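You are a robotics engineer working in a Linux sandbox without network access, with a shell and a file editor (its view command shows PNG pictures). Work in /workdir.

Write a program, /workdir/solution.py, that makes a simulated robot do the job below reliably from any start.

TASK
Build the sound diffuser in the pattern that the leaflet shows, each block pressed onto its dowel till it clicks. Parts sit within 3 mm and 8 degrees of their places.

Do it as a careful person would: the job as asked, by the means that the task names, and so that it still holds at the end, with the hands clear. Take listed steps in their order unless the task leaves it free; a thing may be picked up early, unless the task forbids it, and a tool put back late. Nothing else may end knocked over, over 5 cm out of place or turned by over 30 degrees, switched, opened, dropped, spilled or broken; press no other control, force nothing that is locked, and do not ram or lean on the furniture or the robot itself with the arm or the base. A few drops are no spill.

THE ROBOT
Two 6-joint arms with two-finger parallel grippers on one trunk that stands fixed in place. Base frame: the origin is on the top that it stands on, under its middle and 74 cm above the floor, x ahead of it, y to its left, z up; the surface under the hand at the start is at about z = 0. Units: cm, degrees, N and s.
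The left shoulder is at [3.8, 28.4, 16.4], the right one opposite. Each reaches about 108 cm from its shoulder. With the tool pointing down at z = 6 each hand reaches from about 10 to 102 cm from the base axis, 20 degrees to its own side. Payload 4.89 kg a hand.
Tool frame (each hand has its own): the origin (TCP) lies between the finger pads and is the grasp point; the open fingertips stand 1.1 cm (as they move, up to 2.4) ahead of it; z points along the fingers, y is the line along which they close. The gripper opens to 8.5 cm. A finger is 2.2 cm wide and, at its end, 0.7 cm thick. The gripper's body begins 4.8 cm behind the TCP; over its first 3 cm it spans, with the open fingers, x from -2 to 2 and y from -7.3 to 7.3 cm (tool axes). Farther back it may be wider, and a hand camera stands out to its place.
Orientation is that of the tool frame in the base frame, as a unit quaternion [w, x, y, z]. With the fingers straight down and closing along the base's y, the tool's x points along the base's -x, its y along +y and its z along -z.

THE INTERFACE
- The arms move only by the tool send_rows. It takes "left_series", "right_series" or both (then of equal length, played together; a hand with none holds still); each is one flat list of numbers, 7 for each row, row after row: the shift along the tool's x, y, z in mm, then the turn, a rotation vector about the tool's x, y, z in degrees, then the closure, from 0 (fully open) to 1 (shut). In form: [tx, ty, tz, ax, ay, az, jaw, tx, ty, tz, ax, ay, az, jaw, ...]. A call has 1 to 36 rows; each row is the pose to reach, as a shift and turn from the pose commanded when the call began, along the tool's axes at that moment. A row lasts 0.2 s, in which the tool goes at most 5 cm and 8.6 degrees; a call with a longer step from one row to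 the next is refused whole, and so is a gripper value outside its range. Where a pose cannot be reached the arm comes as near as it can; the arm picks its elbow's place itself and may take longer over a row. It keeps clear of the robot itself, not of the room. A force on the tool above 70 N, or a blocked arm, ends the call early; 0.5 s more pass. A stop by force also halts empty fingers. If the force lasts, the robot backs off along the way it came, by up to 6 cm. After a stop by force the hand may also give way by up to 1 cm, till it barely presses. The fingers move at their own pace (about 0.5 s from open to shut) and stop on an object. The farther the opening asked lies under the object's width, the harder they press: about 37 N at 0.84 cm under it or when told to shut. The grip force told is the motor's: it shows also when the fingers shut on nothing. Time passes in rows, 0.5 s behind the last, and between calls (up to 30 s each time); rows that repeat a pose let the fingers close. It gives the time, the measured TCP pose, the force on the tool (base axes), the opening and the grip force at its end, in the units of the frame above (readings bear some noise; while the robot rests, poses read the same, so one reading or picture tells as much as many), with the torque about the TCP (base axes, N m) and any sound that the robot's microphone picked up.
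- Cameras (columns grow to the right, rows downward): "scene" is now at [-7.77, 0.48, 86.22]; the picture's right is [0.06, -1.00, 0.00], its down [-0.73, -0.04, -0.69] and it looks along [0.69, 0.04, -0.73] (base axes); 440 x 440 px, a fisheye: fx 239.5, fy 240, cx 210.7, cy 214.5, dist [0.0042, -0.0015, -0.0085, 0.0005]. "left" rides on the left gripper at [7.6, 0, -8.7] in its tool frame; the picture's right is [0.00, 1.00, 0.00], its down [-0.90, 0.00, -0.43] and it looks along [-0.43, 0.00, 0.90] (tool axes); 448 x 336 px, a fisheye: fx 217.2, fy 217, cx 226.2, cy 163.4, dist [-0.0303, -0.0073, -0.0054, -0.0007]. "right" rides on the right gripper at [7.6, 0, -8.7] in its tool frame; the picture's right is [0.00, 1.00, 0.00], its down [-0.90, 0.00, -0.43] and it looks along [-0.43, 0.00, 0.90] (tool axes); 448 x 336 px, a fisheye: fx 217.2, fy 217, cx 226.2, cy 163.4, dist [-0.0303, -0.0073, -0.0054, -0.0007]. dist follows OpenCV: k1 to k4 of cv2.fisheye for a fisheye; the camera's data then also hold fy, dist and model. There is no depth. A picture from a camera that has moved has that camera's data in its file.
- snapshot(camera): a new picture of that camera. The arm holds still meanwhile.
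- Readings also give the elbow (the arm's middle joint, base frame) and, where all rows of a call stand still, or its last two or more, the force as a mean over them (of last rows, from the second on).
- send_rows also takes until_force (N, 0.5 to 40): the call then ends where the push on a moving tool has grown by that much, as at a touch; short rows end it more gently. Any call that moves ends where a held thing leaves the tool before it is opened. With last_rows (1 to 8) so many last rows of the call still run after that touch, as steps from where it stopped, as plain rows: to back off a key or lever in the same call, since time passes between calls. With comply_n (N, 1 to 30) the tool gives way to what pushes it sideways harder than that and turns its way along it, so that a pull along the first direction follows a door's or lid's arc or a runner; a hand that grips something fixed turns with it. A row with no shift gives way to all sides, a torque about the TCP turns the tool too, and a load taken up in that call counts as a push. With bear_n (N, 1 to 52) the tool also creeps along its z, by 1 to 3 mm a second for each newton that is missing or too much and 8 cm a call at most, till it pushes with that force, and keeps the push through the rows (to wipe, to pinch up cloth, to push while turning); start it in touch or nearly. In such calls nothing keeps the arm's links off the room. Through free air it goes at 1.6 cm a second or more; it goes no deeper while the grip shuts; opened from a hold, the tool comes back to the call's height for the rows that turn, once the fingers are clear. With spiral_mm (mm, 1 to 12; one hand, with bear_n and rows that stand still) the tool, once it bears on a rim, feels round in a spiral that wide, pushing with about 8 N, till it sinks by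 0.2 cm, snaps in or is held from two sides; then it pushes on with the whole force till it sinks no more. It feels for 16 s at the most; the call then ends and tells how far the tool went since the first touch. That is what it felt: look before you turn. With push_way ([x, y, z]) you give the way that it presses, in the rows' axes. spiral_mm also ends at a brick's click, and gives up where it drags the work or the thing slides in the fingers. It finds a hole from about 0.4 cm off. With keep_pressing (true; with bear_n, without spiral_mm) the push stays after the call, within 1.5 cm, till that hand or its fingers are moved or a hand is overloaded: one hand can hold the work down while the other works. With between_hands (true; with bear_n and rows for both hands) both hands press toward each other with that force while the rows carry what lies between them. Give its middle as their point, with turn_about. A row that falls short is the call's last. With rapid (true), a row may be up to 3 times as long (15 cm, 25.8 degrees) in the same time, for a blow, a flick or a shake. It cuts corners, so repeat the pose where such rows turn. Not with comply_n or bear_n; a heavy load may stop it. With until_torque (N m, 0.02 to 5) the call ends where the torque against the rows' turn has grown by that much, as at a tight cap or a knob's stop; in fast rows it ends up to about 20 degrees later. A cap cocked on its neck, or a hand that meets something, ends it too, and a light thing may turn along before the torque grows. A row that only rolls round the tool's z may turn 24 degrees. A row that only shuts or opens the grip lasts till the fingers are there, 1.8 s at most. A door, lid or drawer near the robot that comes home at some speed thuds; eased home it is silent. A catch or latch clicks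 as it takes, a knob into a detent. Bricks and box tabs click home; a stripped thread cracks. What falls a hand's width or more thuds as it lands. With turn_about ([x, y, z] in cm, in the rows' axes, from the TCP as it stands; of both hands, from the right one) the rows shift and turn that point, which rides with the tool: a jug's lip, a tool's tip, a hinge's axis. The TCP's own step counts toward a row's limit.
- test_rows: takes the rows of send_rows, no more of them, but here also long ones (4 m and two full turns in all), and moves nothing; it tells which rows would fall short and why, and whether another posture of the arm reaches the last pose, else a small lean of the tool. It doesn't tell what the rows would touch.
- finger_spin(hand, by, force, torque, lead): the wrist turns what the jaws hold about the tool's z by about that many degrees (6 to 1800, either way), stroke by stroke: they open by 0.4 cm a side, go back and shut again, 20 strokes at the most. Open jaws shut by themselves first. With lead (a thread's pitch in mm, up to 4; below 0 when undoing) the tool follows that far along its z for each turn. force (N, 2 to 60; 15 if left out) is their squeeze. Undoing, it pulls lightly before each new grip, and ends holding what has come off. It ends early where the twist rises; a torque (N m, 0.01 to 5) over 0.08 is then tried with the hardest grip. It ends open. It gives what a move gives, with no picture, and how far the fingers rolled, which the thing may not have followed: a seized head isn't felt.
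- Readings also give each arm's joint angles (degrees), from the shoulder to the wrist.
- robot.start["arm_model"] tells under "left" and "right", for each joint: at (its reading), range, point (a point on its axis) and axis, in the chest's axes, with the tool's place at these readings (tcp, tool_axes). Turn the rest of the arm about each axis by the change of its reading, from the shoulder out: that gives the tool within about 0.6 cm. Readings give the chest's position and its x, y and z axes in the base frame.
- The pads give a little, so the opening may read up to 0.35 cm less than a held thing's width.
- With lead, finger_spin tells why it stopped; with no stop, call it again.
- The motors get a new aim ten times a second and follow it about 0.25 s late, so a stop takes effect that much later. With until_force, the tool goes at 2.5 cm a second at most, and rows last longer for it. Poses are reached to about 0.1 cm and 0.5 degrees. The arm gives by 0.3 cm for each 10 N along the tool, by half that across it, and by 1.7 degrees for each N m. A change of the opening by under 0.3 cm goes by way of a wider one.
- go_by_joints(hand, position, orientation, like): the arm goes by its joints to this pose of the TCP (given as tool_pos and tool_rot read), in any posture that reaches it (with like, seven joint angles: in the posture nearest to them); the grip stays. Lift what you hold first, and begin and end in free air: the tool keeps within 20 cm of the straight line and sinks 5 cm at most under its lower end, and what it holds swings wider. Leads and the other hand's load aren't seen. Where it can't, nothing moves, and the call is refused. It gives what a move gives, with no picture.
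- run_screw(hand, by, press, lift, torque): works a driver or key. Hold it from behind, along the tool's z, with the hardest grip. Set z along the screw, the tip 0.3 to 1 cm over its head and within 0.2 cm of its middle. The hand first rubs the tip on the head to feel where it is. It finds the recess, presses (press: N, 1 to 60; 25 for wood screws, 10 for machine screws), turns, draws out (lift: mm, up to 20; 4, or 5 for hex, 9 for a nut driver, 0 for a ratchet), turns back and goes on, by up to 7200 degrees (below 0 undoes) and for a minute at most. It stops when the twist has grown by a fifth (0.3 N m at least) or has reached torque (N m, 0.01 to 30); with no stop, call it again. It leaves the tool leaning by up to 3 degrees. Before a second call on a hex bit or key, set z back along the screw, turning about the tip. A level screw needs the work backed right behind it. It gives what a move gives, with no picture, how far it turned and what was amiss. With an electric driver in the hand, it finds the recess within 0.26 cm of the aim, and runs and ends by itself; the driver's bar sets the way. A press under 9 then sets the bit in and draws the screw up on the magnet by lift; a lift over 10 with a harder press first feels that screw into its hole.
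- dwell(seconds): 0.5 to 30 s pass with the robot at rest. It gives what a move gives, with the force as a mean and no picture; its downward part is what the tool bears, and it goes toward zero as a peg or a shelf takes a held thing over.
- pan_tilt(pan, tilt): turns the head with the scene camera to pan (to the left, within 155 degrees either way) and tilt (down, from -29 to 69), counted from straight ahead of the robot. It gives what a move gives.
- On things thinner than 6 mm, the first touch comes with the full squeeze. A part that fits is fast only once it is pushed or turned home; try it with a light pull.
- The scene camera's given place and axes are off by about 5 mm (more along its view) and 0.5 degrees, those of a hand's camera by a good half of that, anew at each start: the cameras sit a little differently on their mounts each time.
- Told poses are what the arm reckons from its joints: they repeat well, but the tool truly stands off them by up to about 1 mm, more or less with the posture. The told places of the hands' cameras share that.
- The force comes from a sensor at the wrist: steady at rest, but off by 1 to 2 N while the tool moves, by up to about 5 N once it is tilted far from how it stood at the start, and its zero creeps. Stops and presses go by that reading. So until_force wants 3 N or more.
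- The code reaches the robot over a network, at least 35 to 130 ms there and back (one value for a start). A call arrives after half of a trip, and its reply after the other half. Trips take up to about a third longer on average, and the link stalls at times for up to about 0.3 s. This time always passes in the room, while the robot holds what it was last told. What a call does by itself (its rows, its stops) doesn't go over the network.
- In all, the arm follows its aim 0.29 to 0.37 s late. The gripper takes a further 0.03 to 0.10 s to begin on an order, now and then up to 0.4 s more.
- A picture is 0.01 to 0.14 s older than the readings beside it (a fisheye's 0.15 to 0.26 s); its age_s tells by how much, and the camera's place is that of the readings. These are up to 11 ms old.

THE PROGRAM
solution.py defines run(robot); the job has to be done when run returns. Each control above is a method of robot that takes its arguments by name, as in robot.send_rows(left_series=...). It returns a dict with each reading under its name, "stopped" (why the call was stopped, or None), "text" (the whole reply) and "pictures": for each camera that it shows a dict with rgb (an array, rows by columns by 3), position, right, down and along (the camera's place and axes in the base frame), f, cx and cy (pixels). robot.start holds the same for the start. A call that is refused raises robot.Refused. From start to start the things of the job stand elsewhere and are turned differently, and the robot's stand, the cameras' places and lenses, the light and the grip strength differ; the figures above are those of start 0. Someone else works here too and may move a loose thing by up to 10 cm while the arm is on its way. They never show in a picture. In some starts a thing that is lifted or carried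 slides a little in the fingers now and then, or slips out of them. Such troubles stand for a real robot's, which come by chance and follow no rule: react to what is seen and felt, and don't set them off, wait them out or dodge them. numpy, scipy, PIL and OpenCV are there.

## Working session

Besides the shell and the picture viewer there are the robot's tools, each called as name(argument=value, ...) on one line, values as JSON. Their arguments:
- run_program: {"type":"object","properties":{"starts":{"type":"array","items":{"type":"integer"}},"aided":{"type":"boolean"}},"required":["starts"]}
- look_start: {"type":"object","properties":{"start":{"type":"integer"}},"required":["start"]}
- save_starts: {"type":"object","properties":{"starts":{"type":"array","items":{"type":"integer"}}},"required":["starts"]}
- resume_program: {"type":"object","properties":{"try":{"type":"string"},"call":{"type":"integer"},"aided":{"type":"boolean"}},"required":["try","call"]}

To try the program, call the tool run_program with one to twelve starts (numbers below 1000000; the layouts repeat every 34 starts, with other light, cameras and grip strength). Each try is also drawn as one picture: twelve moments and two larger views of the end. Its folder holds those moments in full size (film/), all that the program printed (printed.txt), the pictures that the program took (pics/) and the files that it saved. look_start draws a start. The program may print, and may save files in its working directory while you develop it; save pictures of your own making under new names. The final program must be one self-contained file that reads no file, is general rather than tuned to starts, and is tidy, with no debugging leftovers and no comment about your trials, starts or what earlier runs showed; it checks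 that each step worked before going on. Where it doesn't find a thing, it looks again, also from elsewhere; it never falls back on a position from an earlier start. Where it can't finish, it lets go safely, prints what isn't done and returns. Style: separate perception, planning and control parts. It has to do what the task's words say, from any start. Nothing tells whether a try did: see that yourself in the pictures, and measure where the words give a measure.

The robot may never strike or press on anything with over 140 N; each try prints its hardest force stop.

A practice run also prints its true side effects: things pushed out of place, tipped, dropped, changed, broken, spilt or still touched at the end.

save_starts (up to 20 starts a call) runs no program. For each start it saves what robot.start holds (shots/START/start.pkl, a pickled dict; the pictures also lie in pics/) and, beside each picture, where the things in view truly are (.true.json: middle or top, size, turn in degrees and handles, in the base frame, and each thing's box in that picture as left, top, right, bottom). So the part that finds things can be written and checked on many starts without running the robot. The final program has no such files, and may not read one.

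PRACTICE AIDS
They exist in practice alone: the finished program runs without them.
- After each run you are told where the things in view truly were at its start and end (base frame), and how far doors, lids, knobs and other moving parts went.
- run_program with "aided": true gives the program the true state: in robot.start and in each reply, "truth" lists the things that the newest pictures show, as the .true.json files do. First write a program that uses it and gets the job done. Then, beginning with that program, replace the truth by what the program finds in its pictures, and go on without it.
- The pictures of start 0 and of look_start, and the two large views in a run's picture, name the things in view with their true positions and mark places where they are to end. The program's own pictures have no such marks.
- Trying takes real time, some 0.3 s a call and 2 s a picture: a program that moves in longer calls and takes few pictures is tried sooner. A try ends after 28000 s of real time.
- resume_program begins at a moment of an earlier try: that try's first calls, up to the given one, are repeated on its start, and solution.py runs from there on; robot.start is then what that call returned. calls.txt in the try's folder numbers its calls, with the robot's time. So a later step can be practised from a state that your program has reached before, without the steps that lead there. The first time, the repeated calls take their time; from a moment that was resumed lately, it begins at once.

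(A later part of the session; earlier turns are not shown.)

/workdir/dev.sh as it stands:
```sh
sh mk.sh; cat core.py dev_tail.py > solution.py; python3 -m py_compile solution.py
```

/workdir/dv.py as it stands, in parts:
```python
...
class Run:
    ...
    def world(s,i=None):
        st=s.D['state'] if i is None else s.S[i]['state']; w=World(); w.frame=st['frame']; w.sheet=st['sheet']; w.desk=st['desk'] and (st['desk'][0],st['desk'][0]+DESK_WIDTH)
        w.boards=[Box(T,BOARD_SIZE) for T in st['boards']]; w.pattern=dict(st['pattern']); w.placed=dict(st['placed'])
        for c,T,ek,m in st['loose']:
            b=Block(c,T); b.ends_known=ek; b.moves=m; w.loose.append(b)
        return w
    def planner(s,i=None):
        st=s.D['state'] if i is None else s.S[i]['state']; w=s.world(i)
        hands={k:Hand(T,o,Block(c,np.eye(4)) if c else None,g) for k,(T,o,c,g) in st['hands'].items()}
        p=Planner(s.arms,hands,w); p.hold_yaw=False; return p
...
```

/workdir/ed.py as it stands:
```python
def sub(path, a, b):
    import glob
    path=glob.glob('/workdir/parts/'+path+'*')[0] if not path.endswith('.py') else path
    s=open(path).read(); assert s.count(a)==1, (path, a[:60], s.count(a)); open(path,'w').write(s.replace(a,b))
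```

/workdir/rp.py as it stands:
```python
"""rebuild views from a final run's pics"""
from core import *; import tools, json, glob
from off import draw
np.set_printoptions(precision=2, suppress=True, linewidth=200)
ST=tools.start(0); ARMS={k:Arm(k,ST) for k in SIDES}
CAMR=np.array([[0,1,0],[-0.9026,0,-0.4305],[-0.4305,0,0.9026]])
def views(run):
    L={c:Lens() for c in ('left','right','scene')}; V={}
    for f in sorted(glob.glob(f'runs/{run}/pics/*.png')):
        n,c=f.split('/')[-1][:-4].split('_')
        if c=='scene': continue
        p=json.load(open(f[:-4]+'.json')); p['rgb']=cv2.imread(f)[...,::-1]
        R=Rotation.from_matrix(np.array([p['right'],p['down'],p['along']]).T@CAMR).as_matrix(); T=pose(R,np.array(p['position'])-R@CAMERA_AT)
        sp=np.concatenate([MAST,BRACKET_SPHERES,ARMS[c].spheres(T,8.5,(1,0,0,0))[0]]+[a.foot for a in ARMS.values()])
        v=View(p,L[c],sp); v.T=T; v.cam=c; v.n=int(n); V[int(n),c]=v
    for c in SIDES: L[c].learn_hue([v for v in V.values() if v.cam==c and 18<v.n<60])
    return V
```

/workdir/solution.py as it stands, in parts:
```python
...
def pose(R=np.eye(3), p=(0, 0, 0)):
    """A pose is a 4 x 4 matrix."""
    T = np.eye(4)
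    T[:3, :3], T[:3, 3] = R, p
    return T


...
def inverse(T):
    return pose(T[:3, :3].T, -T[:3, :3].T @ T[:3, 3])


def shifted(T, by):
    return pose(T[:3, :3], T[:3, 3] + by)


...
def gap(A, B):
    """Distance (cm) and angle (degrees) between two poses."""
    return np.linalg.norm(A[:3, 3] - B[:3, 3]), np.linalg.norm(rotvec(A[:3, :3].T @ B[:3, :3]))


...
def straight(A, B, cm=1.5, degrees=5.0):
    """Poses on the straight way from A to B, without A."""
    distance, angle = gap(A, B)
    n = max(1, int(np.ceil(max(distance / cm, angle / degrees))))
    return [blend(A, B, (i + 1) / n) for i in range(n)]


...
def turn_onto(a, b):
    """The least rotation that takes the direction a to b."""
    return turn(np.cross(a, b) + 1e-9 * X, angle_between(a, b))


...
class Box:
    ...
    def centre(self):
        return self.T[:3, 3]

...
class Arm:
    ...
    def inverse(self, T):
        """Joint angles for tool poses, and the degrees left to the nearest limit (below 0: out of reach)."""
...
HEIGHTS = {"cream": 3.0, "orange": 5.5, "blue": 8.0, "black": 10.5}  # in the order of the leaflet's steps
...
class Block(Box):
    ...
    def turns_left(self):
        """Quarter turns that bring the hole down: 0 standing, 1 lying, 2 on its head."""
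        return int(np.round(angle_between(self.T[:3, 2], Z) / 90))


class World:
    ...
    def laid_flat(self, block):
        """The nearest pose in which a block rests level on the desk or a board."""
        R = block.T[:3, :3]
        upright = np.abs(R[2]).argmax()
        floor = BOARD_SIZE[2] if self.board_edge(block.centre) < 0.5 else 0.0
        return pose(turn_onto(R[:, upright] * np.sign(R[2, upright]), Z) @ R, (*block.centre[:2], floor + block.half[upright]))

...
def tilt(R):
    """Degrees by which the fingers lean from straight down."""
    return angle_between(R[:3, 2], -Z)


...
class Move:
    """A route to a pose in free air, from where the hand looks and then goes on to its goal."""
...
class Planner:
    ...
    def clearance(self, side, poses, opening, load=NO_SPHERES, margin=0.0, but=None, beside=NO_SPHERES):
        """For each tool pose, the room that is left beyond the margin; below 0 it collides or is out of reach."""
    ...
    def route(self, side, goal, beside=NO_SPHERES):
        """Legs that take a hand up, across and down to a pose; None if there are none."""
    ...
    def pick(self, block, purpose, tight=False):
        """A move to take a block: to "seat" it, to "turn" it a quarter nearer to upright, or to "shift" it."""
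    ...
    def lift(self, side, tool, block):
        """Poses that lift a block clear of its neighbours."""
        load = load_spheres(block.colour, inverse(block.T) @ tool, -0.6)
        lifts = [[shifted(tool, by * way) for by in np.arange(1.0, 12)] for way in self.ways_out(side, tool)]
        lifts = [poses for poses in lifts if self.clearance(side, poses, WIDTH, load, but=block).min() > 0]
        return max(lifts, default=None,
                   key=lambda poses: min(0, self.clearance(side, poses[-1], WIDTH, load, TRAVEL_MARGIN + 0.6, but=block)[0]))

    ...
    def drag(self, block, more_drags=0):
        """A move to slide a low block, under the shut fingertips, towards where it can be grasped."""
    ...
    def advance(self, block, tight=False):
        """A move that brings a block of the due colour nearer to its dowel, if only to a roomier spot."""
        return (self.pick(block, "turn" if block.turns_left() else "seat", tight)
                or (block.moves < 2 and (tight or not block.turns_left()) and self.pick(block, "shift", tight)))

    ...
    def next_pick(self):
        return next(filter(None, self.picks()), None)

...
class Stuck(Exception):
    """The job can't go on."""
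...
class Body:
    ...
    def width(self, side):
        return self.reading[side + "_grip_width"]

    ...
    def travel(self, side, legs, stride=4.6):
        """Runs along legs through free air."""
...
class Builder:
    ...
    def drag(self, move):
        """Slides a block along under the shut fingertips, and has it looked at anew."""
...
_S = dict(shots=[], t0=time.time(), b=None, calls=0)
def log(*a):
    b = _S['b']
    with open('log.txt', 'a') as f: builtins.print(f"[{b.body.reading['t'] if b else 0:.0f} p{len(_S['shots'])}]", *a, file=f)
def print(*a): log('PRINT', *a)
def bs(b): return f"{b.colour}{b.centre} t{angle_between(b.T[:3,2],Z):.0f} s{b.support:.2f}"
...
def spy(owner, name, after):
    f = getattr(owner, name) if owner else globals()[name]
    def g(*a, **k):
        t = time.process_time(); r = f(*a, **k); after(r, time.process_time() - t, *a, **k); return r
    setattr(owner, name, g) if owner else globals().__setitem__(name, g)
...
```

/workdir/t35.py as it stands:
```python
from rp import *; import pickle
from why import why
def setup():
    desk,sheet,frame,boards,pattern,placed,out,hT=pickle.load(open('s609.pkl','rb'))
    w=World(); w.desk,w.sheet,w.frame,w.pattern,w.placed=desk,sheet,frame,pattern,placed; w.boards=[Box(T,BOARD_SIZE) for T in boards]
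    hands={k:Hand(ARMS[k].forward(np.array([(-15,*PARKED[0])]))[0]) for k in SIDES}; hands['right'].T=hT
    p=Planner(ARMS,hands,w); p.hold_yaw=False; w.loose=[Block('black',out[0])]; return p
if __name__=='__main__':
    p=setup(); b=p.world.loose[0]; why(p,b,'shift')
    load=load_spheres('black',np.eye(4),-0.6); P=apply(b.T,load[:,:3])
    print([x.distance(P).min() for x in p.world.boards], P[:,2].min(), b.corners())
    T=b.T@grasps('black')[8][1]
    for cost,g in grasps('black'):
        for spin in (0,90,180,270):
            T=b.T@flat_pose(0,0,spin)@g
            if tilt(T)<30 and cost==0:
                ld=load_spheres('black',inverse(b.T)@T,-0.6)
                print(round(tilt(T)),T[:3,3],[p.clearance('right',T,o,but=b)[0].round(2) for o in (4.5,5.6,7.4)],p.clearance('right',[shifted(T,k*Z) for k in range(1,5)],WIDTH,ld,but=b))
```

run_program(starts=[9,20,25,31,29,7])

```text
start 9: the program ran to its end; ended at 291 s after 146 calls; force stops 0; side effects: none; picture: runs/040_start9/film.png
truly, at the start (base frame, cm): diffuser frame middle [37.4, -2.5, 1.6], turned -92.0 degrees; diffuser block middle [42.7, 43.9, 2.1], turned 167.0 degrees; diffuser block middle [38.5, -18.6, 2.4], turned 30.0 degrees; diffuser block middle [23.2, -37.3, 3.9], turned 74.0 degrees; diffuser block middle [32.8, 38.3, 5.1], turned 176.0 degrees; diffuser block middle [31.4, -53.5, 2.3], turned -67.0 degrees; diffuser block middle [21.8, -5.2, 4.0], turned 142.0 degrees; diffuser block middle [19.9, -24.3, 3.2], turned -70.0 degrees; diffuser block middle [28.5, 25.0, 3.9], turned 48.0 degrees; diffuser block middle [47.9, -42.2, 6.4], turned 147.0 degrees; diffuser block middle [44.0, 28.9, 6.4], turned 150.0 degrees; diffuser block middle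 [61.6, -29.6, 2.3], turned 1.0 degrees; diffuser leaflet middle [66.7, 7.7, 13.3], turned -92.0 degrees; block board middle [38.5, -33.5, 0.6], turned -90.0 degrees; block board middle [36.3, 29.0, 0.6], turned -100.0 degrees
truly, at the end (base frame, cm): diffuser frame middle [37.4, -2.5, 1.6], turned -92.0 degrees; diffuser block middle [39.9, 37.1, 2.6], turned 168.0 degrees; diffuser block middle [33.4, -23.3, 2.6], turned 31.0 degrees; diffuser block middle [24.9, 33.0, 2.6], turned -33.0 degrees; diffuser block middle [23.2, -37.3, 3.9], turned 74.0 degrees; diffuser block middle [34.1, 37.6, 5.1], turned -176.0 degrees; diffuser block middle [31.4, -53.5, 2.3], turned -67.0 degrees; diffuser block middle [21.8, -5.2, 4.0], turned 142.0 degrees; diffuser block middle [25.4, -24.4, 3.9], turned -71.0 degrees; diffuser block middle [28.5, 25.0, 3.9], turned 48.0 degrees; diffuser block middle [47.9, -42.2, 6.4], turned 147.0 degrees; diffuser block middle [44.0, 28.9, 6.4], turned 150.0 degrees; diffuser block middle [61.6, -29.6, 2.3], turned 1.0 degrees
truly, parts that move: film viewer take-up reel turns from 0 (shut) to 360 (open) degrees: 0 at the start, 0 to 0 on the way, 0 at the end

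start 20: the program ran to its end; ended at 151 s after 79 calls; force stops 0; side effects: none; picture: runs/040_start20/film.png
truly, at the start (base frame, cm): diffuser frame middle [34.8, -15.9, 1.6], turned -85.0 degrees; diffuser block middle [25.8, 28.4, 2.6], turned -100.0 degrees; diffuser block middle [17.7, -8.4, 1.5], turned -161.0 degrees; diffuser block middle [40.1, 20.4, 2.6], turned -50.0 degrees; diffuser block middle [53.2, -50.3, 2.8], turned 127.0 degrees; diffuser block middle [25.2, 1.2, 4.6], turned 141.0 degrees; diffuser block middle [15.2, -31.1, 4.0], turned -84.0 degrees; diffuser block middle [36.5, 34.6, 4.5], turned -154.0 degrees; diffuser block middle [27.8, -59.9, 3.3], turned -174.0 degrees; diffuser block middle [36.4, 2.4, 3.6], turned -25.0 degrees; diffuser block middle [36.5, -38.6, 6.4], turned 74.0 degrees; diffuser block middle [9.8, 8.3, 2.3], turned 54.0 degrees; diffuser block middle [40.8, -64.5, 2.3], turned -164.0 degrees; diffuser leaflet middle [61.5, -7.5, 13.3], turned -91.0 degrees; block board middle [33.5, 17.5, 0.6], turned -90.0 degrees; block board middle [33.5, -43.5, 0.6], turned -90.0 degrees
truly, at the end (base frame, cm): diffuser frame middle [34.8, -15.9, 1.6], turned -85.0 degrees; diffuser block middle [25.8, 28.4, 2.6], turned -100.0 degrees; diffuser block middle [17.7, -8.4, 1.5], turned -161.0 degrees; diffuser block middle [40.1, 20.4, 2.6], turned -50.0 degrees; diffuser block middle [53.2, -50.3, 2.8], turned 127.0 degrees; diffuser block middle [25.2, 1.2, 4.6], turned 141.0 degrees; diffuser block middle [15.2, -31.1, 4.0], turned -84.0 degrees; diffuser block middle [36.5, 34.6, 4.5], turned -154.0 degrees; diffuser block middle [27.8, -59.9, 3.3], turned -174.0 degrees; diffuser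 block middle [41.6, 6.6, 3.9], turned -27.0 degrees; diffuser block middle [36.5, -38.6, 6.4], turned 74.0 degrees; diffuser block middle [9.8, 8.3, 2.3], turned 54.0 degrees; diffuser block middle [40.8, -64.5, 2.3], turned -164.0 degrees

start 25: the program ran to its end; ended at 284 s after 144 calls; force stops 0; side effects: none; picture: runs/040_start25/film.png
truly, at the start (base frame, cm): diffuser frame middle [34.2, 1.6, 1.6], turned 169.0 degrees; diffuser block middle [55.3, 28.4, 2.2], turned -57.0 degrees; diffuser block middle [19.3, -36.0, 1.5], turned 2.0 degrees; diffuser block middle [26.2, 18.3, 2.6], turned 34.0 degrees; diffuser block middle [57.0, -44.2, 3.3], turned -145.0 degrees; diffuser block middle [41.2, 26.7, 5.1], turned -115.0 degrees; diffuser block middle [50.5, -13.1, 2.3], turned -117.0 degrees; diffuser block middle [56.3, 41.1, 4.5], turned 46.0 degrees; diffuser block middle [43.4, -27.6, 3.9], turned -44.0 degrees; diffuser block middle [19.4, 29.5, 3.3], turned -130.0 degrees; diffuser block middle [20.1, -17.5, 5.3], turned -139.0 degrees; diffuser block middle [46.2, 52.4, 2.3], turned -25.0 degrees; diffuser block middle [14.1, -26.5, 2.3], turned -33.0 degrees; diffuser leaflet middle [66.5, -12.3, 13.3], turned -87.0 degrees; block board middle [37.7, 30.0, 0.6], turned -89.0 degrees; block board middle [38.5, -33.5, 0.6], turned -90.0 degrees
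truly, at the end (base frame, cm): diffuser frame middle [34.2, 1.6, 1.6], turned 169.0 degrees; diffuser block middle [49.2, 32.3, 2.6], turned -68.0 degrees; diffuser block middle [19.3, -36.0, 1.5], turned 2.0 degrees; diffuser block middle [26.2, 18.3, 2.6], turned 34.0 degrees; diffuser block middle [53.2, -41.2, 3.4], turned -126.0 degrees; diffuser block middle [41.2, 26.7, 5.1], turned -115.0 degrees; diffuser block middle [50.5, -13.1, 2.3], turned -117.0 degrees; diffuser block middle [56.3, 41.1, 4.5], turned 46.0 degrees; diffuser block middle [43.4, -27.6, 3.9], turned -44.0 degrees; diffuser block middle [23.6, 29.6, 3.9], turned -134.0 degrees; diffuser block middle [20.1, -17.5, 5.3], turned -139.0 degrees; diffuser block middle [46.2, 52.4, 2.3], turned -25.0 degrees; diffuser block middle [14.1, -26.5, 2.3], turned -33.0 degrees
truly, parts that move: film viewer take-up reel turns from 0 (shut) to 360 (open) degrees: 0 at the start, 0 to 0 on the way, 0 at the end

start 31: the program ran to its end; ended at 276 s after 135 calls; force stops 0; side effects: none; picture: runs/040_start31/film.png
truly, at the start (base frame, cm): diffuser frame middle [39.3, 6.1, 1.6], turned 1.0 degrees; diffuser block middle [21.0, 14.4, 1.5], turned -68.0 degrees; diffuser block middle [32.5, -21.9, 2.6], turned -124.0 degrees; diffuser block middle [55.1, 39.4, 2.3], turned -91.0 degrees; diffuser block middle [36.5, -12.8, 3.9], turned 80.0 degrees; diffuser block middle [50.9, 20.4, 4.0], turned 99.0 degrees; diffuser block middle [20.0, 4.4, 4.0], turned -159.0 degrees; diffuser block middle [41.9, 29.1, 5.1], turned 91.0 degrees; diffuser block middle [57.0, -20.2, 3.2], turned 80.0 degrees; diffuser block middle [35.9, 21.3, 3.4], turned -125.0 degrees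; diffuser block middle [37.7, -31.8, 6.4], turned -30.0 degrees; diffuser block middle [34.1, 41.6, 6.4], turned 170.0 degrees; diffuser block middle [27.1, -34.6, 6.4], turned 55.0 degrees; diffuser leaflet middle [66.8, 9.3, 13.3], turned -93.0 degrees; block board middle [38.5, -23.5, 0.6], turned -90.0 degrees; block board middle [38.5, 37.5, 0.6], turned -90.0 degrees
truly, at the end (base frame, cm): diffuser frame middle [39.3, 6.1, 1.6], turned 1.0 degrees; diffuser block middle [21.0, 14.4, 1.5], turned -68.0 degrees; diffuser block middle [32.5, -21.9, 2.6], turned -124.0 degrees; diffuser block middle [50.2, 45.0, 2.6], turned -90.0 degrees; diffuser block middle [36.5, -12.8, 3.9], turned 80.0 degrees; diffuser block middle [50.9, 20.4, 4.0], turned 99.0 degrees; diffuser block middle [20.0, 4.4, 4.0], turned -159.0 degrees; diffuser block middle [41.9, 29.1, 5.1], turned 91.0 degrees; diffuser block middle [56.7, -20.2, 2.8], turned 87.0 degrees; diffuser block middle [36.0, 28.4, 3.9], turned -124.0 degrees; diffuser block middle [37.7, -31.8, 6.4], turned -30.0 degrees; diffuser block middle [34.1, 41.6, 6.4], turned 170.0 degrees; diffuser block middle [27.1, -34.6, 6.4], turned 55.0 degrees
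truly, parts that move: film viewer take-up reel turns from 0 (shut) to 360 (open) degrees: 0 at the start, 0 to 0 on the way, 0 at the end

start 29: the program ran to its end; ended at 197 s after 101 calls; force stops 0; side effects: none; picture: runs/040_start29/film.png
truly, at the start (base frame, cm): diffuser frame middle [27.0, -3.0, 1.6], turned -90.0 degrees; diffuser block middle [16.8, 17.7, 2.6], turned -105.0 degrees; diffuser block middle [9.0, 2.4, 1.5], turned -158.0 degrees; diffuser block middle [26.6, 11.3, 2.1], turned 84.0 degrees; diffuser block middle [8.7, -21.4, 2.8], turned -35.0 degrees; diffuser block middle [18.0, 27.2, 5.1], turned 10.0 degrees; diffuser block middle [18.1, -37.0, 5.1], turned 180.0 degrees; diffuser block middle [33.7, 40.1, 5.1], turned -100.0 degrees; diffuser block middle [29.5, -36.7, 3.9], turned -45.0 degrees; diffuser block middle [21.0, 42.8, 3.6], turned 131.0 degrees; diffuser block middle [38.9, -13.8, 2.3], turned -18.0 degrees; diffuser block middle [42.0, 21.8, 6.4], turned -91.0 degrees; diffuser block middle [29.8, -45.1, 6.4], turned -132.0 degrees; diffuser leaflet middle [56.7, 8.8, 13.3], turned -89.0 degrees; block board middle [28.5, -33.5, 0.6], turned -90.0 degrees; block board middle [28.5, 27.5, 0.6], turned -90.0 degrees
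truly, at the end (base frame, cm): diffuser frame middle [27.0, -3.0, 1.6], turned -90.0 degrees; diffuser block middle [16.8, 17.7, 2.6], turned -105.0 degrees; diffuser block middle [9.0, 2.4, 1.5], turned -158.0 degrees; diffuser block middle [32.2, 16.4, 2.6], turned 84.0 degrees; diffuser block middle [8.7, -21.4, 2.8], turned -35.0 degrees; diffuser block middle [18.6, 27.7, 5.1], turned 1.0 degrees; diffuser block middle [18.1, -37.0, 5.1], turned 180.0 degrees; diffuser block middle [33.7, 40.1, 5.1], turned -100.0 degrees; diffuser block middle [29.5, -36.7, 3.9], turned -45.0 degrees; diffuser block middle [18.0, 36.2, 3.9], turned 129.0 degrees; diffuser block middle [38.9, -13.8, 2.3], turned -18.0 degrees; diffuser block middle [42.0, 21.8, 6.4], turned -91.0 degrees; diffuser block middle [29.8, -45.1, 6.4], turned -132.0 degrees
truly, parts that move: film viewer take-up reel turns from 0 (shut) to 360 (open) degrees: 0 at the start, 0 to 0 on the way, 0 at the end

start 7: the program ran to its end; ended at 314 s after 159 calls; force stops 0; side effects: none; picture: runs/040_start7/film.png
truly, at the start (base frame, cm): diffuser frame middle [39.2, -3.8, 1.6], turned -89.0 degrees; diffuser block middle [31.6, 20.4, 2.6], turned -12.0 degrees; diffuser block middle [24.4, -38.6, 2.6], turned -176.0 degrees; diffuser block middle [45.1, 11.3, 2.0], turned -96.0 degrees; diffuser block middle [50.3, -46.7, 3.9], turned 115.0 degrees; diffuser block middle [23.5, 9.7, 2.8], turned 152.0 degrees; diffuser block middle [60.1, -27.4, 2.3], turned -72.0 degrees; diffuser block middle [35.7, 31.4, 5.1], turned 122.0 degrees; diffuser block middle [35.3, -45.2, 3.9], turned 51.0 degrees; diffuser block middle [45.9, 30.7, 3.9], turned 84.0 degrees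; diffuser block middle [31.8, -16.2, 4.5], turned -89.0 degrees; diffuser block middle [54.6, 49.7, 2.3], turned -32.0 degrees; diffuser block middle [44.3, -27.5, 6.4], turned 157.0 degrees; diffuser leaflet middle [65.7, 2.0, 13.3], turned -92.0 degrees; block board middle [38.3, 27.6, 0.6], turned -91.0 degrees; block board middle [38.5, -33.5, 0.6], turned -90.0 degrees
truly, at the end (base frame, cm): diffuser frame middle [39.2, -3.8, 1.6], turned -89.0 degrees; diffuser block middle [31.6, 20.4, 2.6], turned -12.0 degrees; diffuser block middle [24.4, -38.6, 2.6], turned -176.0 degrees; diffuser block middle [45.9, 10.1, 1.5], turned -94.0 degrees; diffuser block middle [50.3, -46.7, 3.9], turned 115.0 degrees; diffuser block middle [17.7, 9.2, 2.3], turned 155.0 degrees; diffuser block middle [60.1, -27.4, 2.3], turned -72.0 degrees; diffuser block middle [35.7, 31.4, 5.1], turned 122.0 degrees; diffuser block middle [35.3, -45.2, 3.9], turned 51.0 degrees; diffuser block middle [45.9, 30.7, 3.9], turned 84.0 degrees; diffuser block middle [30.4, -19.4, 4.1], turned -89.0 degrees; diffuser block middle [54.6, 49.7, 2.3], turned -32.0 degrees; diffuser block middle [44.3, -27.5, 6.4], turned 157.0 degrees
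truly, parts that move: film viewer take-up reel turns from 0 (shut) to 360 (open) degrees: 0 at the start, 0 to 0 on the way, 0 at the end
```

```bash
cd /workdir; for s in 9 20 25 31 29 7; do echo == $s; grep -E "DRAG|CRASH|PRINT|spiral" runs/040_start$s/log.txt | cut -c1-210; done
```

```text
== 9
[120 p31] DRAG orange[ 19.86 -24.36   3.26] t15 s0.86 edge 3.1 slide [8. 0. 0.] UP tilt 15
[134 p31]   send r spiral p [25.79, -24.77, 9.4] F [-3.9, 3.0, 12.2] w 0.0  None
[144 p33] DRAGGED orange[ 25.49 -24.43   3.85] t0 s1.02 moved [ 5.63 -0.08  0.59] off level 0
[154 p34] DRAG cream[42.71 43.89  1.99] t18 s0.93 edge 1.8 slide [-3.06 -7.39  0.  ] UP tilt 0
[168 p34]   send l spiral p [40.06, 37.76, 6.47] F [1.1, 3.4, 5.2] w 0.0  None
[178 p36] DRAGGED cream[39.85 37.14  2.6 ] t0 s1.02 moved [-2.86 -6.75  0.61] off level 0
[184 p37] DRAG cream[19.36 38.31  1.93] t18 s0.91 edge 2.4 slide [0. 8. 0.] DOWN tilt 42
[198 p37]   send l spiral p [19.87, 45.78, 4.82] F [-1.2, 1.4, 0.3] w 0.0  None
[211 p39] DRAGGED cream[19.35 38.38  2.07] t16 s0.96 moved [-0.    0.08  0.14] off level 16
[223 p40] DRAG cream[ 38.48 -18.66   2.28] t19 s0.89 edge 0.8 slide [-5.66 -5.66  0.  ] UP tilt 0
[237 p40]   send r spiral p [33.68, -23.13, 6.45] F [2.9, 3.9, 7.3] w 0.0  None
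[248 p42] DRAGGED cream[ 33.36 -23.32   2.6 ] t0 s0.98 moved [-5.13 -4.66  0.32] off level 0
[256 p43] DRAG cream[19.38 38.39  2.07] t16 s0.96 edge 2.4 slide [ 5.66 -5.66  0.  ] UP tilt 42
[271 p43]   send l spiral p [24.88, 33.6, 6.6] F [-1.7, 4.2, 3.4] w 0.0  None
[284 p45] DRAGGED cream[24.76 33.02  2.6 ] t0 s0.97 moved [ 5.39 -5.37  0.53] off level 0
[284 p45] PRINT Stopping: experiment over
[291 p45] PRINT Not done: the dowels at (row, column) [(0, 0), (0, 1), (0, 2), (0, 3), (1, 0), (1, 1), (1, 2), (1, 3), (2, 0), (2, 1), (2, 2), (2, 3)] have no block.
== 20
[118 p31] DRAG orange[36.37  2.45  3.62] t22 s0.94 edge 1.1 slide [5.66 5.66 0.  ] UP tilt 0
[133 p31]   send r spiral p [41.26, 6.4, 9.01] F [-2.6, -2.9, 6.8] w 0.0  None
[146 p33] DRAGGED orange[41.54  6.56  3.85] t0 s1.02 moved [5.17 4.11 0.23] off level 0
[146 p33] PRINT Stopping: experiment over
[151 p33] PRINT Not done: the dowels at (row, column) [(0, 0), (0, 1), (0, 2), (0, 3), (1, 0), (1, 1), (1, 2), (1, 3), (2, 0), (2, 1), (2, 2), (2, 3)] have no block.
== 25
[122 p31] DRAG orange[ 57.02 -44.31   3.11] t17 s0.99 edge 3.0 slide [-7.39  3.06  0.  ] UP tilt 0
[136 p31]   send r spiral p [51.07, -41.1, 9.05] F [0.4, -0.1, 0.5] w 0.0  None
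[146 p33] DRAGGED orange[ 53.17 -41.27   3.35] t90 s1.00 moved [-3.85  3.04  0.24] off level 0
[156 p34] DRAG orange[19.45 29.4   3.45] t12 s0.88 edge 2.5 slide [8. 0. 0.] UP tilt 30
[171 p34]   send l spiral p [26.03, 28.39, 8.72] F [1.4, 1.4, 0.0] w 0.0  None
[184 p36] DRAGGED orange[20.63 29.55  3.6 ] t17 s0.92 moved [1.17 0.16 0.15] off level 17
[191 p37] DRAG cream[55.35 28.39  2.02] t11 s0.85 edge 2.3 slide [8. 0. 0.] DOWN tilt 0
[205 p37]   send l spiral p [62.7, 28.36, 4.93] F [-0.9, 0.7, 0.5] w 0.0  None
[216 p39] DRAGGED cream[56.04 29.14  1.94] t16 s1.01 moved [ 0.69  0.74 -0.08] off level 16
[221 p40] DRAG orange[20.62 29.55  3.59] t16 s0.92 edge 1.4 slide [8. 0. 0.] UP tilt 15
[235 p40]   send l spiral p [27.83, 30.23, 9.69] F [0.0, 0.8, 9.2] w 0.0  None
[248 p42] DRAGGED orange[23.48 29.6   3.85] t0 s0.97 moved [2.86 0.04 0.26] off level 0
[254 p43] DRAG cream[56.09 29.11  1.99] t17 s1.01 edge 3.1 slide [-7.39  3.06  0.  ] UP tilt 0
[269 p43]   send l spiral p [50.04, 31.98, 6.48] F [2.2, -1.2, 5.9] w 0.0  None
[280 p45] DRAGGED cream[49.25 32.3   2.6 ] t0 s0.99 moved [-6.85  3.19  0.61] off level 0
[280 p45] PRINT Stopping: experiment over
[284 p45] PRINT Not done: the dowels at (row, column) [(0, 0), (0, 1), (0, 2), (0, 3), (1, 0), (1, 1), (1, 2), (1, 3), (2, 0), (2, 1), (2, 2), (2, 3)] have no block.
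== 31
[132 p31] DRAG orange[35.89 21.33  3.3 ] t14 s0.98 edge 2.2 slide [0. 8. 0.] UP tilt 0
[147 p31]   send l spiral p [35.94, 27.65, 8.99] F [0.7, -3.3, 6.2] w 0.0  None
[160 p33] DRAGGED orange[35.91 28.34  3.85] t0 s1.02 moved [0.02 7.01 0.55] off level 0
[172 p34] DRAG orange[ 56.98 -20.3    3.13] t17 s0.82 edge 3.0 slide [-7.39  3.06  0.  ] UP tilt 0
[187 p34]   send r spiral p [51.17, -17.71, 7.61] F [0.0, 0.2, -0.3] w 0.0  None
[198 p36] DRAGGED orange[ 56.79 -20.2    2.75] t0 s1.02 moved [-0.2   0.1  -0.38] off level 0
[208 p37] DRAG cream[55.11 39.37  2.15] t25 s0.97 edge 1.1 slide [8. 0. 0.] DOWN tilt 0
[223 p37]   send l spiral p [62.87, 39.46, 3.73] F [0.2, -0.1, -0.1] w 0.0  None
[236 p39] DRAGGED cream[55.14 39.3   2.25] t24 s0.98 moved [ 0.02 -0.07  0.1 ] off level 24
[241 p40] DRAG cream[55.13 39.31  2.22] t24 s0.98 edge 1.1 slide [-5.66  5.66  0.  ] UP tilt 0
[256 p40]   send l spiral p [50.81, 44.26, 6.48] F [1.7, -1.4, 5.6] w 0.0  None
[269 p42] DRAGGED cream[50.12 44.92  2.6 ] t0 s1.00 moved [-5.01  5.6   0.38] off level 0
[269 p42] PRINT Stopping: experiment over
[276 p42] PRINT Not done: the dowels at (row, column) [(0, 0), (0, 1), (0, 2), (0, 3), (1, 0), (1, 1), (1, 2), (1, 3), (2, 0), (2, 1), (2, 2), (2, 3)] have no block.
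== 29
[130 p31] DRAG orange[21.04 42.76  3.5 ] t18 s0.90 edge 1.3 slide [-3.06 -7.39  0.  ] UP tilt 42
[145 p31]   send l spiral p [18.98, 36.76, 9.14] F [0.8, -0.6, 4.8] w 0.0  None
[159 p33] DRAGGED orange[18.01 36.27  3.85] t0 s0.99 moved [-3.03 -6.49  0.35] off level 0
[164 p34] DRAG cream[26.64 11.31  1.98] t16 s0.85 edge 2.2 slide [5.66 5.66 0.  ] UP tilt 0
[179 p34]   send l spiral p [31.7, 15.81, 6.47] F [-2.5, -2.7, 6.3] w 0.0  None
[192 p36] DRAGGED cream[32.13 16.41  2.6 ] t0 s1.02 moved [5.5  5.1  0.62] off level 0
[192 p36] PRINT Stopping: experiment over
[197 p36] PRINT Not done: the dowels at (row, column) [(0, 0), (0, 1), (0, 2), (0, 3), (1, 0), (1, 1), (1, 2), (1, 3), (2, 0), (2, 1), (2, 2), (2, 3)] have no block.
== 7
[120 p31] DRAG blue[23.54  9.7   2.91] t83 s0.97 edge 3.8 slide [-8.  0.  0.] DOWN tilt 0
[134 p31]   send l spiral p [16.56, 9.3, 6.93] F [4.3, 0.2, 7.7] w 0.0  None
[144 p33] DRAGGED blue[17.82  9.15  2.25] t90 s1.02 moved [-5.71 -0.55 -0.66] off level 0
[155 p34] DRAG black[ 31.87 -16.17   4.37] t78 s0.93 edge 3.3 slide [ -4.59 -11.09   0.  ] UP tilt 0
[170 p34]   send r spiral p [27.45, -26.9, 6.62] F [0.0, 0.1, 0.1] w 0.0  None
[181 p36] DRAGGED black[ 31.41 -17.36   4.26] t79 s0.96 moved [-0.46 -1.19 -0.1 ] off level 11
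[189 p37] DRAG cream[45.26 11.34  2.06] t17 s0.91 edge 2.2 slide [ 7.39 -3.06  0.  ] DOWN tilt 0
[203 p37]   send l spiral p [51.71, 8.16, 4.58] F [-0.2, -0.6, -0.1] w 0.0  None
[214 p39] DRAGGED cream[45.96 10.06  1.5 ] t0 s0.97 moved [ 0.7  -1.28 -0.56] off level 0
[223 p40] DRAG black[ 31.41 -17.34   4.26] t79 s0.96 edge 2.2 slide [-0. -8.  0.] UP tilt 0
[237 p40]   send r spiral p [31.39, -24.83, 7.89] F [0.6, 0.4, -0.7] w 0.0  None
[247 p42] DRAGGED black[ 31.61 -17.96   4.11] t80 s1.00 moved [ 0.2  -0.63 -0.16] off level 10
[252 p43] DRAG black[ 31.62 -17.97   4.11] t80 s1.00 edge 1.5 slide [-3.06 -7.39  0.  ] UP tilt 0
[266 p43]   send r spiral p [29.0, -24.92, 8.07] F [2.7, 1.2, 5.5] w 0.0  None
[279 p45] DRAGGED black[ 31.25 -19.2    4.  ] t81 s0.99 moved [-0.37 -1.23 -0.1 ] off level 9
[283 p46] DRAG black[ 31.26 -19.22   3.98] t81 s0.99 edge 0.3 slide [-12.   0.   0.] DOWN tilt 0
[299 p46]   send r spiral p [20.24, -19.55, 6.37] F [0.5, 0.6, 0.5] w 0.0  None
[310 p48] DRAGGED black[ 30.5  -19.33   3.95] t82 s0.96 moved [-0.76 -0.11 -0.03] off level 8
[310 p48] PRINT Stopping: experiment over
[314 p48] PRINT Not done: the dowels at (row, column) [(0, 0), (0, 1), (0, 2), (0, 3), (1, 0), (1, 1), (1, 2), (1, 3), (2, 0), (2, 1), (2, 2), (2, 3)] have no block.
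```

```bash
cd /workdir; python3 - <<'E'
from ed import sub
sub('p5', '''    block: Block = None
    cell: tuple = None
''', '''    block: Block = None
    grasp: np.ndarray = None  # the tool's pose in that block's axes, once it is held
    lift: list = None
    cell: tuple = None
''')
sub('p5', '''            if (ready is not None and self.clearance(side, straight(ready, T), opening, but=block).min() > margin
                    and self.lift(side, T, block)):
                legs, routes = self.route(side, ready), routes + 1
                if legs or routes == 6:
                    return legs and Move(side, legs, T, opening, block)
        return None
''', '''            lift = (ready is not None and self.clearance(side, straight(ready, T), opening, but=block).min() > margin
                    and self.lift(side, T, block))
            if lift:
                legs, routes = self.route(side, ready), routes + 1
                if legs or routes == 6:
                    return legs and Move(side, legs, T, opening, block, centred(inverse(block.T) @ T), lift)
        return None

    def pick_askew(self, block):
        """A move to take a tilted block as if two of its sides were plumb; the fingers square it as they shut."""
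        here, pinch = block.T, top_of(block) - 2 * Z
        for normal in here[:3, :2].T:
            if 0.08 < abs(normal[2]) < 0.45:
                block.T = pose(turn_onto(normal, normal * (1, 1, 0)), pinch) @ shifted(here, -pinch)
                move, block.T = self.advance(block) or self.pick(block, "shift"), here
                if move:
                    return move
        return None
''')
sub('p5', '''def centred(grasp):''', '''def top_of(block):
    """The middle of the face that points up most."""
    upright = np.abs(block.T[2, :3]).argmax()
    return block.centre + block.half[upright] * np.sign(block.T[2, upright]) * block.T[:3, upright]


def centred(grasp):''')
sub('p5', '''        upright = np.abs(block.T[2, :3]).argmax()
        top = block.centre + block.half[upright] * np.sign(block.T[2, upright]) * block.T[:3, upright]
        if top[2] > 7''', '''        top = top_of(block)
        if top[2] > 7''')
sub('p5', '''        raised = block.centre[2] > block.half[np.abs(block.T[2, :3]).argmax()] + 0.3
''', '''        raised = block.centre[2] > np.linalg.norm(top_of(block) - block.centre) + 0.3
''')
sub('p5', '''        yield from (self.drag(block) for block in out_of_grasp)
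''', '''        yield from (self.pick_askew(block) for block in out_of_grasp)
        yield from (self.drag(block) for block in out_of_grasp)
''')
sub('p7', '''        lift = planner.lift(side, move.goal, block)
        self.world.loose.remove(block)
        hand.block, hand.grasp, self.misses = block, centred(inverse(block.T) @ move.goal), 0
''', '''        self.world.loose.remove(block)
        hand.block, hand.grasp, self.misses = block, move.grasp, 0
''')
sub('p7', '''body.travel(side, [lift], 2.5)''', '''body.travel(side, [move.lift], 2.5)''')
E
sh dev.sh; cat >> solution.py <<'E'
# experiment: take every tilted block askew, set it down, then stop
def _picks(self):
    w = self.world
    if _S.get('n', 0) < 7:
        for b in sorted(w.loose, key=lambda b: -HEIGHTS[b.colour]):
            if gap(w.laid_flat(b), b.T)[1] > 6 and b.centre[0] < 70:
                b.ends_sought = True
                yield self.pick_askew(b)
    raise Stuck('experiment over')
Planner.picks = _picks
Planner.advance = lambda self, b, tight=False: b.turns_left() and self.pick(b, 'turn')
Planner.seating = lambda self, side: None
_tk = Builder.take
def _take(self, move):
    b = move.block; _S['n'] = _S.get('n', 0) + 1
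    log('ASKEW', bs(b), 'skew', round(np.degrees(np.arccos(np.abs(move.goal[:3, 1] @ b.T[:3, :3]).max()))), 'tilt', round(tilt(move.goal)), 'open', move.opening)
    _tk(self, move)
Builder.take = _take
spy(Body, 'grip', lambda r, dt, s, side, o: log('  GRIP w', s.width(side), 'F', s.reading[side + '_ft_force'], s.reading[side + '_ft_torque']) if o == 0 else 0)
E
python3 -m py_compile solution.py; python3 - <<'E'
from t35 import *
p=setup(); m=p.next_pick(); print('609:',m.side,m.slide,m.goal[:3,3],tilt(m.goal),m.opening)
E
```

```text
609: left None [ 34.79 -37.71   4.12] 10.354966039656272 7.4
```

run_program(starts=[9,20,25,16,10,7])

```text
start 9: the program ran to its end; ended at 243 s after 134 calls; force stops 0; side effects: none; picture: runs/041_start9/film.png
truly, at the start (base frame, cm): diffuser frame middle [37.4, -2.5, 1.6], turned -92.0 degrees; diffuser block middle [42.7, 43.9, 2.1], turned 167.0 degrees; diffuser block middle [38.5, -18.6, 2.4], turned 30.0 degrees; diffuser block middle [23.2, -37.3, 3.9], turned 74.0 degrees; diffuser block middle [32.8, 38.3, 5.1], turned 176.0 degrees; diffuser block middle [31.4, -53.5, 2.3], turned -67.0 degrees; diffuser block middle [21.8, -5.2, 4.0], turned 142.0 degrees; diffuser block middle [19.9, -24.3, 3.2], turned -70.0 degrees; diffuser block middle [28.5, 25.0, 3.9], turned 48.0 degrees; diffuser block middle [47.9, -42.2, 6.4], turned 147.0 degrees; diffuser block middle [44.0, 28.9, 6.4], turned 150.0 degrees; diffuser block middle [61.6, -29.6, 2.3], turned 1.0 degrees; diffuser leaflet middle [66.7, 7.7, 13.3], turned -92.0 degrees; block board middle [38.5, -33.5, 0.6], turned -90.0 degrees; block board middle [36.3, 29.0, 0.6], turned -100.0 degrees
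truly, at the end (base frame, cm): diffuser frame middle [37.4, -2.5, 1.6], turned -92.0 degrees; diffuser block middle [56.0, 44.0, 1.5], turned -180.0 degrees; diffuser block middle [38.4, -26.0, 2.6], turned 30.0 degrees; diffuser block middle [38.9, 18.4, 2.6], turned -60.0 degrees; diffuser block middle [23.2, -37.3, 3.9], turned 74.0 degrees; diffuser block middle [32.8, 38.3, 5.1], turned 176.0 degrees; diffuser block middle [31.4, -53.5, 2.3], turned -67.0 degrees; diffuser block middle [21.8, -5.2, 4.0], turned 142.0 degrees; diffuser block middle [17.2, 7.2, 2.8], turned -60.0 degrees; diffuser block middle [28.5, 25.0, 3.9], turned 48.0 degrees; diffuser block middle [47.9, -42.2, 6.4], turned 147.0 degrees; diffuser block middle [44.0, 28.9, 6.4], turned 150.0 degrees; diffuser block middle [61.6, -29.6, 2.3], turned 1.0 degrees
truly, parts that move: film viewer take-up reel turns from 0 (shut) to 360 (open) degrees: 0 at the start, 0 to 0 on the way, 0 at the end

start 20: the program ran to its end; ended at 257 s after 135 calls; force stops 0; side effects: none; picture: runs/041_start20/film.png
truly, at the start (base frame, cm): diffuser frame middle [34.8, -15.9, 1.6], turned -85.0 degrees; diffuser block middle [25.8, 28.4, 2.6], turned -100.0 degrees; diffuser block middle [17.7, -8.4, 1.5], turned -161.0 degrees; diffuser block middle [40.1, 20.4, 2.6], turned -50.0 degrees; diffuser block middle [53.2, -50.3, 2.8], turned 127.0 degrees; diffuser block middle [25.2, 1.2, 4.6], turned 141.0 degrees; diffuser block middle [15.2, -31.1, 4.0], turned -84.0 degrees; diffuser block middle [36.5, 34.6, 4.5], turned -154.0 degrees; diffuser block middle [27.8, -59.9, 3.3], turned -174.0 degrees; diffuser block middle [36.4, 2.4, 3.6], turned -25.0 degrees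; diffuser block middle [36.5, -38.6, 6.4], turned 74.0 degrees; diffuser block middle [9.8, 8.3, 2.3], turned 54.0 degrees; diffuser block middle [40.8, -64.5, 2.3], turned -164.0 degrees; diffuser leaflet middle [61.5, -7.5, 13.3], turned -91.0 degrees; block board middle [33.5, 17.5, 0.6], turned -90.0 degrees; block board middle [33.5, -43.5, 0.6], turned -90.0 degrees
truly, at the end (base frame, cm): diffuser frame middle [34.8, -15.9, 1.6], turned -85.0 degrees; diffuser block middle [25.8, 28.4, 2.6], turned -100.0 degrees; diffuser block middle [17.7, -8.4, 1.5], turned -161.0 degrees; diffuser block middle [40.1, 20.4, 2.6], turned -50.0 degrees; diffuser block middle [53.2, -50.3, 2.8], turned 127.0 degrees; diffuser block middle [56.1, -38.1, 4.0], turned 120.0 degrees; diffuser block middle [15.2, -31.1, 4.0], turned -84.0 degrees; diffuser block middle [42.1, 42.5, 2.3], turned 62.0 degrees; diffuser block middle [27.8, -59.9, 3.3], turned -174.0 degrees; diffuser block middle [58.7, 29.4, 2.8], turned 60.0 degrees; diffuser block middle [36.5, -38.6, 6.4], turned 74.0 degrees; diffuser block middle [9.8, 8.3, 2.3], turned 54.0 degrees; diffuser block middle [40.8, -64.5, 2.3], turned -164.0 degrees

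start 25: the program ran to its end; ended at 243 s after 135 calls; force stops 0; side effects: none; picture: runs/041_start25/film.png
truly, at the start (base frame, cm): diffuser frame middle [34.2, 1.6, 1.6], turned 169.0 degrees; diffuser block middle [55.3, 28.4, 2.2], turned -57.0 degrees; diffuser block middle [19.3, -36.0, 1.5], turned 2.0 degrees; diffuser block middle [26.2, 18.3, 2.6], turned 34.0 degrees; diffuser block middle [57.0, -44.2, 3.3], turned -145.0 degrees; diffuser block middle [41.2, 26.7, 5.1], turned -115.0 degrees; diffuser block middle [50.5, -13.1, 2.3], turned -117.0 degrees; diffuser block middle [56.3, 41.1, 4.5], turned 46.0 degrees; diffuser block middle [43.4, -27.6, 3.9], turned -44.0 degrees; diffuser block middle [19.4, 29.5, 3.3], turned -130.0 degrees; diffuser block middle [20.1, -17.5, 5.3], turned -139.0 degrees; diffuser block middle [46.2, 52.4, 2.3], turned -25.0 degrees; diffuser block middle [14.1, -26.5, 2.3], turned -33.0 degrees; diffuser leaflet middle [66.5, -12.3, 13.3], turned -87.0 degrees; block board middle [37.7, 30.0, 0.6], turned -89.0 degrees; block board middle [38.5, -33.5, 0.6], turned -90.0 degrees
truly, at the end (base frame, cm): diffuser frame middle [34.2, 1.6, 1.6], turned 169.0 degrees; diffuser block middle [58.6, 29.1, 1.5], turned -60.0 degrees; diffuser block middle [19.3, -36.0, 1.5], turned 2.0 degrees; diffuser block middle [26.2, 18.3, 2.6], turned 34.0 degrees; diffuser block middle [58.5, -45.8, 2.8], turned -150.0 degrees; diffuser block middle [41.2, 26.7, 5.1], turned -115.0 degrees; diffuser block middle [50.5, -13.1, 2.3], turned -117.0 degrees; diffuser block middle [35.9, 38.9, 5.1], turned 90.0 degrees; diffuser block middle [43.4, -27.6, 3.9], turned -44.0 degrees; diffuser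 block middle [58.8, 43.7, 2.8], turned -150.0 degrees; diffuser block middle [20.1, -17.5, 5.3], turned -139.0 degrees; diffuser block middle [46.2, 52.4, 2.3], turned -25.0 degrees; diffuser block middle [14.1, -26.5, 2.3], turned -33.0 degrees
truly, parts that move: film viewer take-up reel turns from 0 (shut) to 360 (open) degrees: 0 at the start, 0 to 0 on the way, 0 at the end

start 16: the program ran to its end; ended at 216 s after 111 calls; force stops 0; side effects: none; picture: runs/041_start16/film.png
truly, at the start (base frame, cm): diffuser frame middle [37.6, -6.6, 1.6], turned -91.0 degrees; diffuser block middle [27.6, 17.3, 2.6], turned -166.0 degrees; diffuser block middle [33.7, -29.6, 2.6], turned 95.0 degrees; diffuser block middle [19.3, 18.2, 1.5], turned 115.0 degrees; diffuser block middle [36.6, -43.2, 3.9], turned -56.0 degrees; diffuser block middle [44.2, 23.1, 5.1], turned -34.0 degrees; diffuser block middle [22.1, -17.0, 4.0], turned -20.0 degrees; diffuser block middle [46.3, 42.6, 2.3], turned -80.0 degrees; diffuser block middle [50.5, -49.3, 3.9], turned -151.0 degrees; diffuser block middle [20.3, 27.1, 3.3], turned 70.0 degrees; diffuser block middle [33.2, -19.6, 4.0], turned -91.0 degrees; diffuser block middle [34.3, 9.4, 6.4], turned -180.0 degrees; diffuser block middle [63.3, -31.2, 2.3], turned 13.0 degrees; diffuser leaflet middle [65.2, -6.4, 13.3], turned -89.0 degrees; block board middle [38.5, 22.5, 0.6], turned -90.0 degrees; block board middle [38.5, -38.5, 0.6], turned -90.0 degrees
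truly, at the end (base frame, cm): diffuser frame middle [37.6, -6.6, 1.6], turned -91.0 degrees; diffuser block middle [27.6, 17.3, 2.6], turned -166.0 degrees; diffuser block middle [33.7, -29.6, 2.6], turned 95.0 degrees; diffuser block middle [19.3, 18.2, 1.5], turned 115.0 degrees; diffuser block middle [36.6, -43.2, 3.9], turned -56.0 degrees; diffuser block middle [44.2, 23.1, 5.1], turned -34.0 degrees; diffuser block middle [22.1, -17.0, 4.0], turned -20.0 degrees; diffuser block middle [46.3, 42.6, 2.3], turned -80.0 degrees; diffuser block middle [50.5, -49.3, 3.9], turned -151.0 degrees; diffuser block middle [59.4, 28.1, 2.8], turned 150.0 degrees; diffuser block middle [33.2, -19.6, 4.0], turned -91.0 degrees; diffuser block middle [34.3, 9.4, 6.4], turned -180.0 degrees; diffuser block middle [63.3, -31.2, 2.3], turned 13.0 degrees; film viewer take-up reel middle [31.2, -82.9, 26.0], turned to 0.0 degrees (shut 0.0, open 360.0); film viewer plug middle [19.7, -73.5, 21.5], turned 90.0 degrees
truly, parts that move: film viewer take-up reel turns from 0 (shut) to 360 (open) degrees: 0 at the start, 0 to 0 on the way, 0 at the end

start 10: the program ran to its end; ended at 142 s after 83 calls; force stops 0; side effects: none; picture: runs/041_start10/film.png
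truly, at the start (base frame, cm): diffuser frame middle [41.3, 7.0, 1.6], turned -78.0 degrees; diffuser block middle [27.8, 32.4, 2.6], turned 116.0 degrees; diffuser block middle [32.2, -37.0, 2.4], turned -138.0 degrees; diffuser block middle [21.5, 17.9, 1.5], turned -101.0 degrees; diffuser block middle [37.5, -15.2, 3.9], turned -53.0 degrees; diffuser block middle [55.5, 32.0, 4.1], turned -104.0 degrees; diffuser block middle [28.3, -20.5, 5.1], turned 108.0 degrees; diffuser block middle [45.5, 25.1, 5.1], turned 80.0 degrees; diffuser block middle [28.2, -11.5, 3.9], turned 39.0 degrees; diffuser block middle [37.2, 39.8, 3.9], turned 180.0 degrees; diffuser block middle [36.7, -22.9, 6.4], turned 179.0 degrees; diffuser block middle [37.5, 26.2, 6.4], turned 50.0 degrees; diffuser block middle [51.5, -31.1, 6.4], turned -110.0 degrees; diffuser leaflet middle [67.8, 16.6, 13.3], turned -90.0 degrees; block board middle [35.9, 39.0, 0.6], turned -98.0 degrees; block board middle [36.9, -22.1, 0.6], turned -90.0 degrees
truly, at the end (base frame, cm): diffuser frame middle [41.3, 7.0, 1.6], turned -78.0 degrees; diffuser block middle [27.8, 32.4, 2.6], turned 116.0 degrees; diffuser block middle [29.6, -42.9, 1.5], turned -129.0 degrees; diffuser block middle [21.5, 17.9, 1.5], turned -101.0 degrees; diffuser block middle [37.5, -15.2, 3.9], turned -53.0 degrees; diffuser block middle [55.5, 32.0, 4.1], turned -104.0 degrees; diffuser block middle [28.3, -20.5, 5.1], turned 108.0 degrees; diffuser block middle [45.5, 25.1, 5.1], turned 80.0 degrees; diffuser block middle [28.2, -11.5, 3.9], turned 39.0 degrees; diffuser block middle [37.2, 39.8, 3.9], turned 180.0 degrees; diffuser block middle [36.7, -22.9, 6.4], turned 179.0 degrees; diffuser block middle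 [37.5, 26.2, 6.4], turned 50.0 degrees; diffuser block middle [51.5, -31.1, 6.4], turned -110.0 degrees
truly, parts that move: film viewer take-up reel turns from 0 (shut) to 360 (open) degrees: 0 at the start, 0 to 0 on the way, 0 at the end

start 7: the program ran to its end; ended at 150 s after 87 calls; force stops 0; side effects: none; picture: runs/041_start7/film.png
truly, at the start (base frame, cm): diffuser frame middle [39.2, -3.8, 1.6], turned -89.0 degrees; diffuser block middle [31.6, 20.4, 2.6], turned -12.0 degrees; diffuser block middle [24.4, -38.6, 2.6], turned -176.0 degrees; diffuser block middle [45.1, 11.3, 2.0], turned -96.0 degrees; diffuser block middle [50.3, -46.7, 3.9], turned 115.0 degrees; diffuser block middle [23.5, 9.7, 2.8], turned 152.0 degrees; diffuser block middle [60.1, -27.4, 2.3], turned -72.0 degrees; diffuser block middle [35.7, 31.4, 5.1], turned 122.0 degrees; diffuser block middle [35.3, -45.2, 3.9], turned 51.0 degrees; diffuser block middle [45.9, 30.7, 3.9], turned 84.0 degrees; diffuser block middle [31.8, -16.2, 4.5], turned -89.0 degrees; diffuser block middle [54.6, 49.7, 2.3], turned -32.0 degrees; diffuser block middle [44.3, -27.5, 6.4], turned 157.0 degrees; diffuser leaflet middle [65.7, 2.0, 13.3], turned -92.0 degrees; block board middle [38.3, 27.6, 0.6], turned -91.0 degrees; block board middle [38.5, -33.5, 0.6], turned -90.0 degrees
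truly, at the end (base frame, cm): diffuser frame middle [39.2, -3.8, 1.6], turned -89.0 degrees; diffuser block middle [31.6, 20.4, 2.6], turned -12.0 degrees; diffuser block middle [24.4, -38.6, 2.6], turned -176.0 degrees; diffuser block middle [43.5, 19.0, 2.6], turned -90.0 degrees; diffuser block middle [50.3, -46.7, 3.9], turned 115.0 degrees; diffuser block middle [23.5, 9.7, 2.8], turned 152.0 degrees; diffuser block middle [60.1, -27.4, 2.3], turned -72.0 degrees; diffuser block middle [35.7, 31.4, 5.1], turned 122.0 degrees; diffuser block middle [35.3, -45.2, 3.9], turned 51.0 degrees; diffuser block middle [45.9, 30.7, 3.9], turned 84.0 degrees; diffuser block middle [31.8, -16.2, 4.5], turned -89.0 degrees; diffuser block middle [54.6, 49.7, 2.3], turned -32.0 degrees; diffuser block middle [44.3, -27.5, 6.4], turned 157.0 degrees
truly, parts that move: film viewer take-up reel turns from 0 (shut) to 360 (open) degrees: 0 at the start, 0 to 0 on the way, 0 at the end
```

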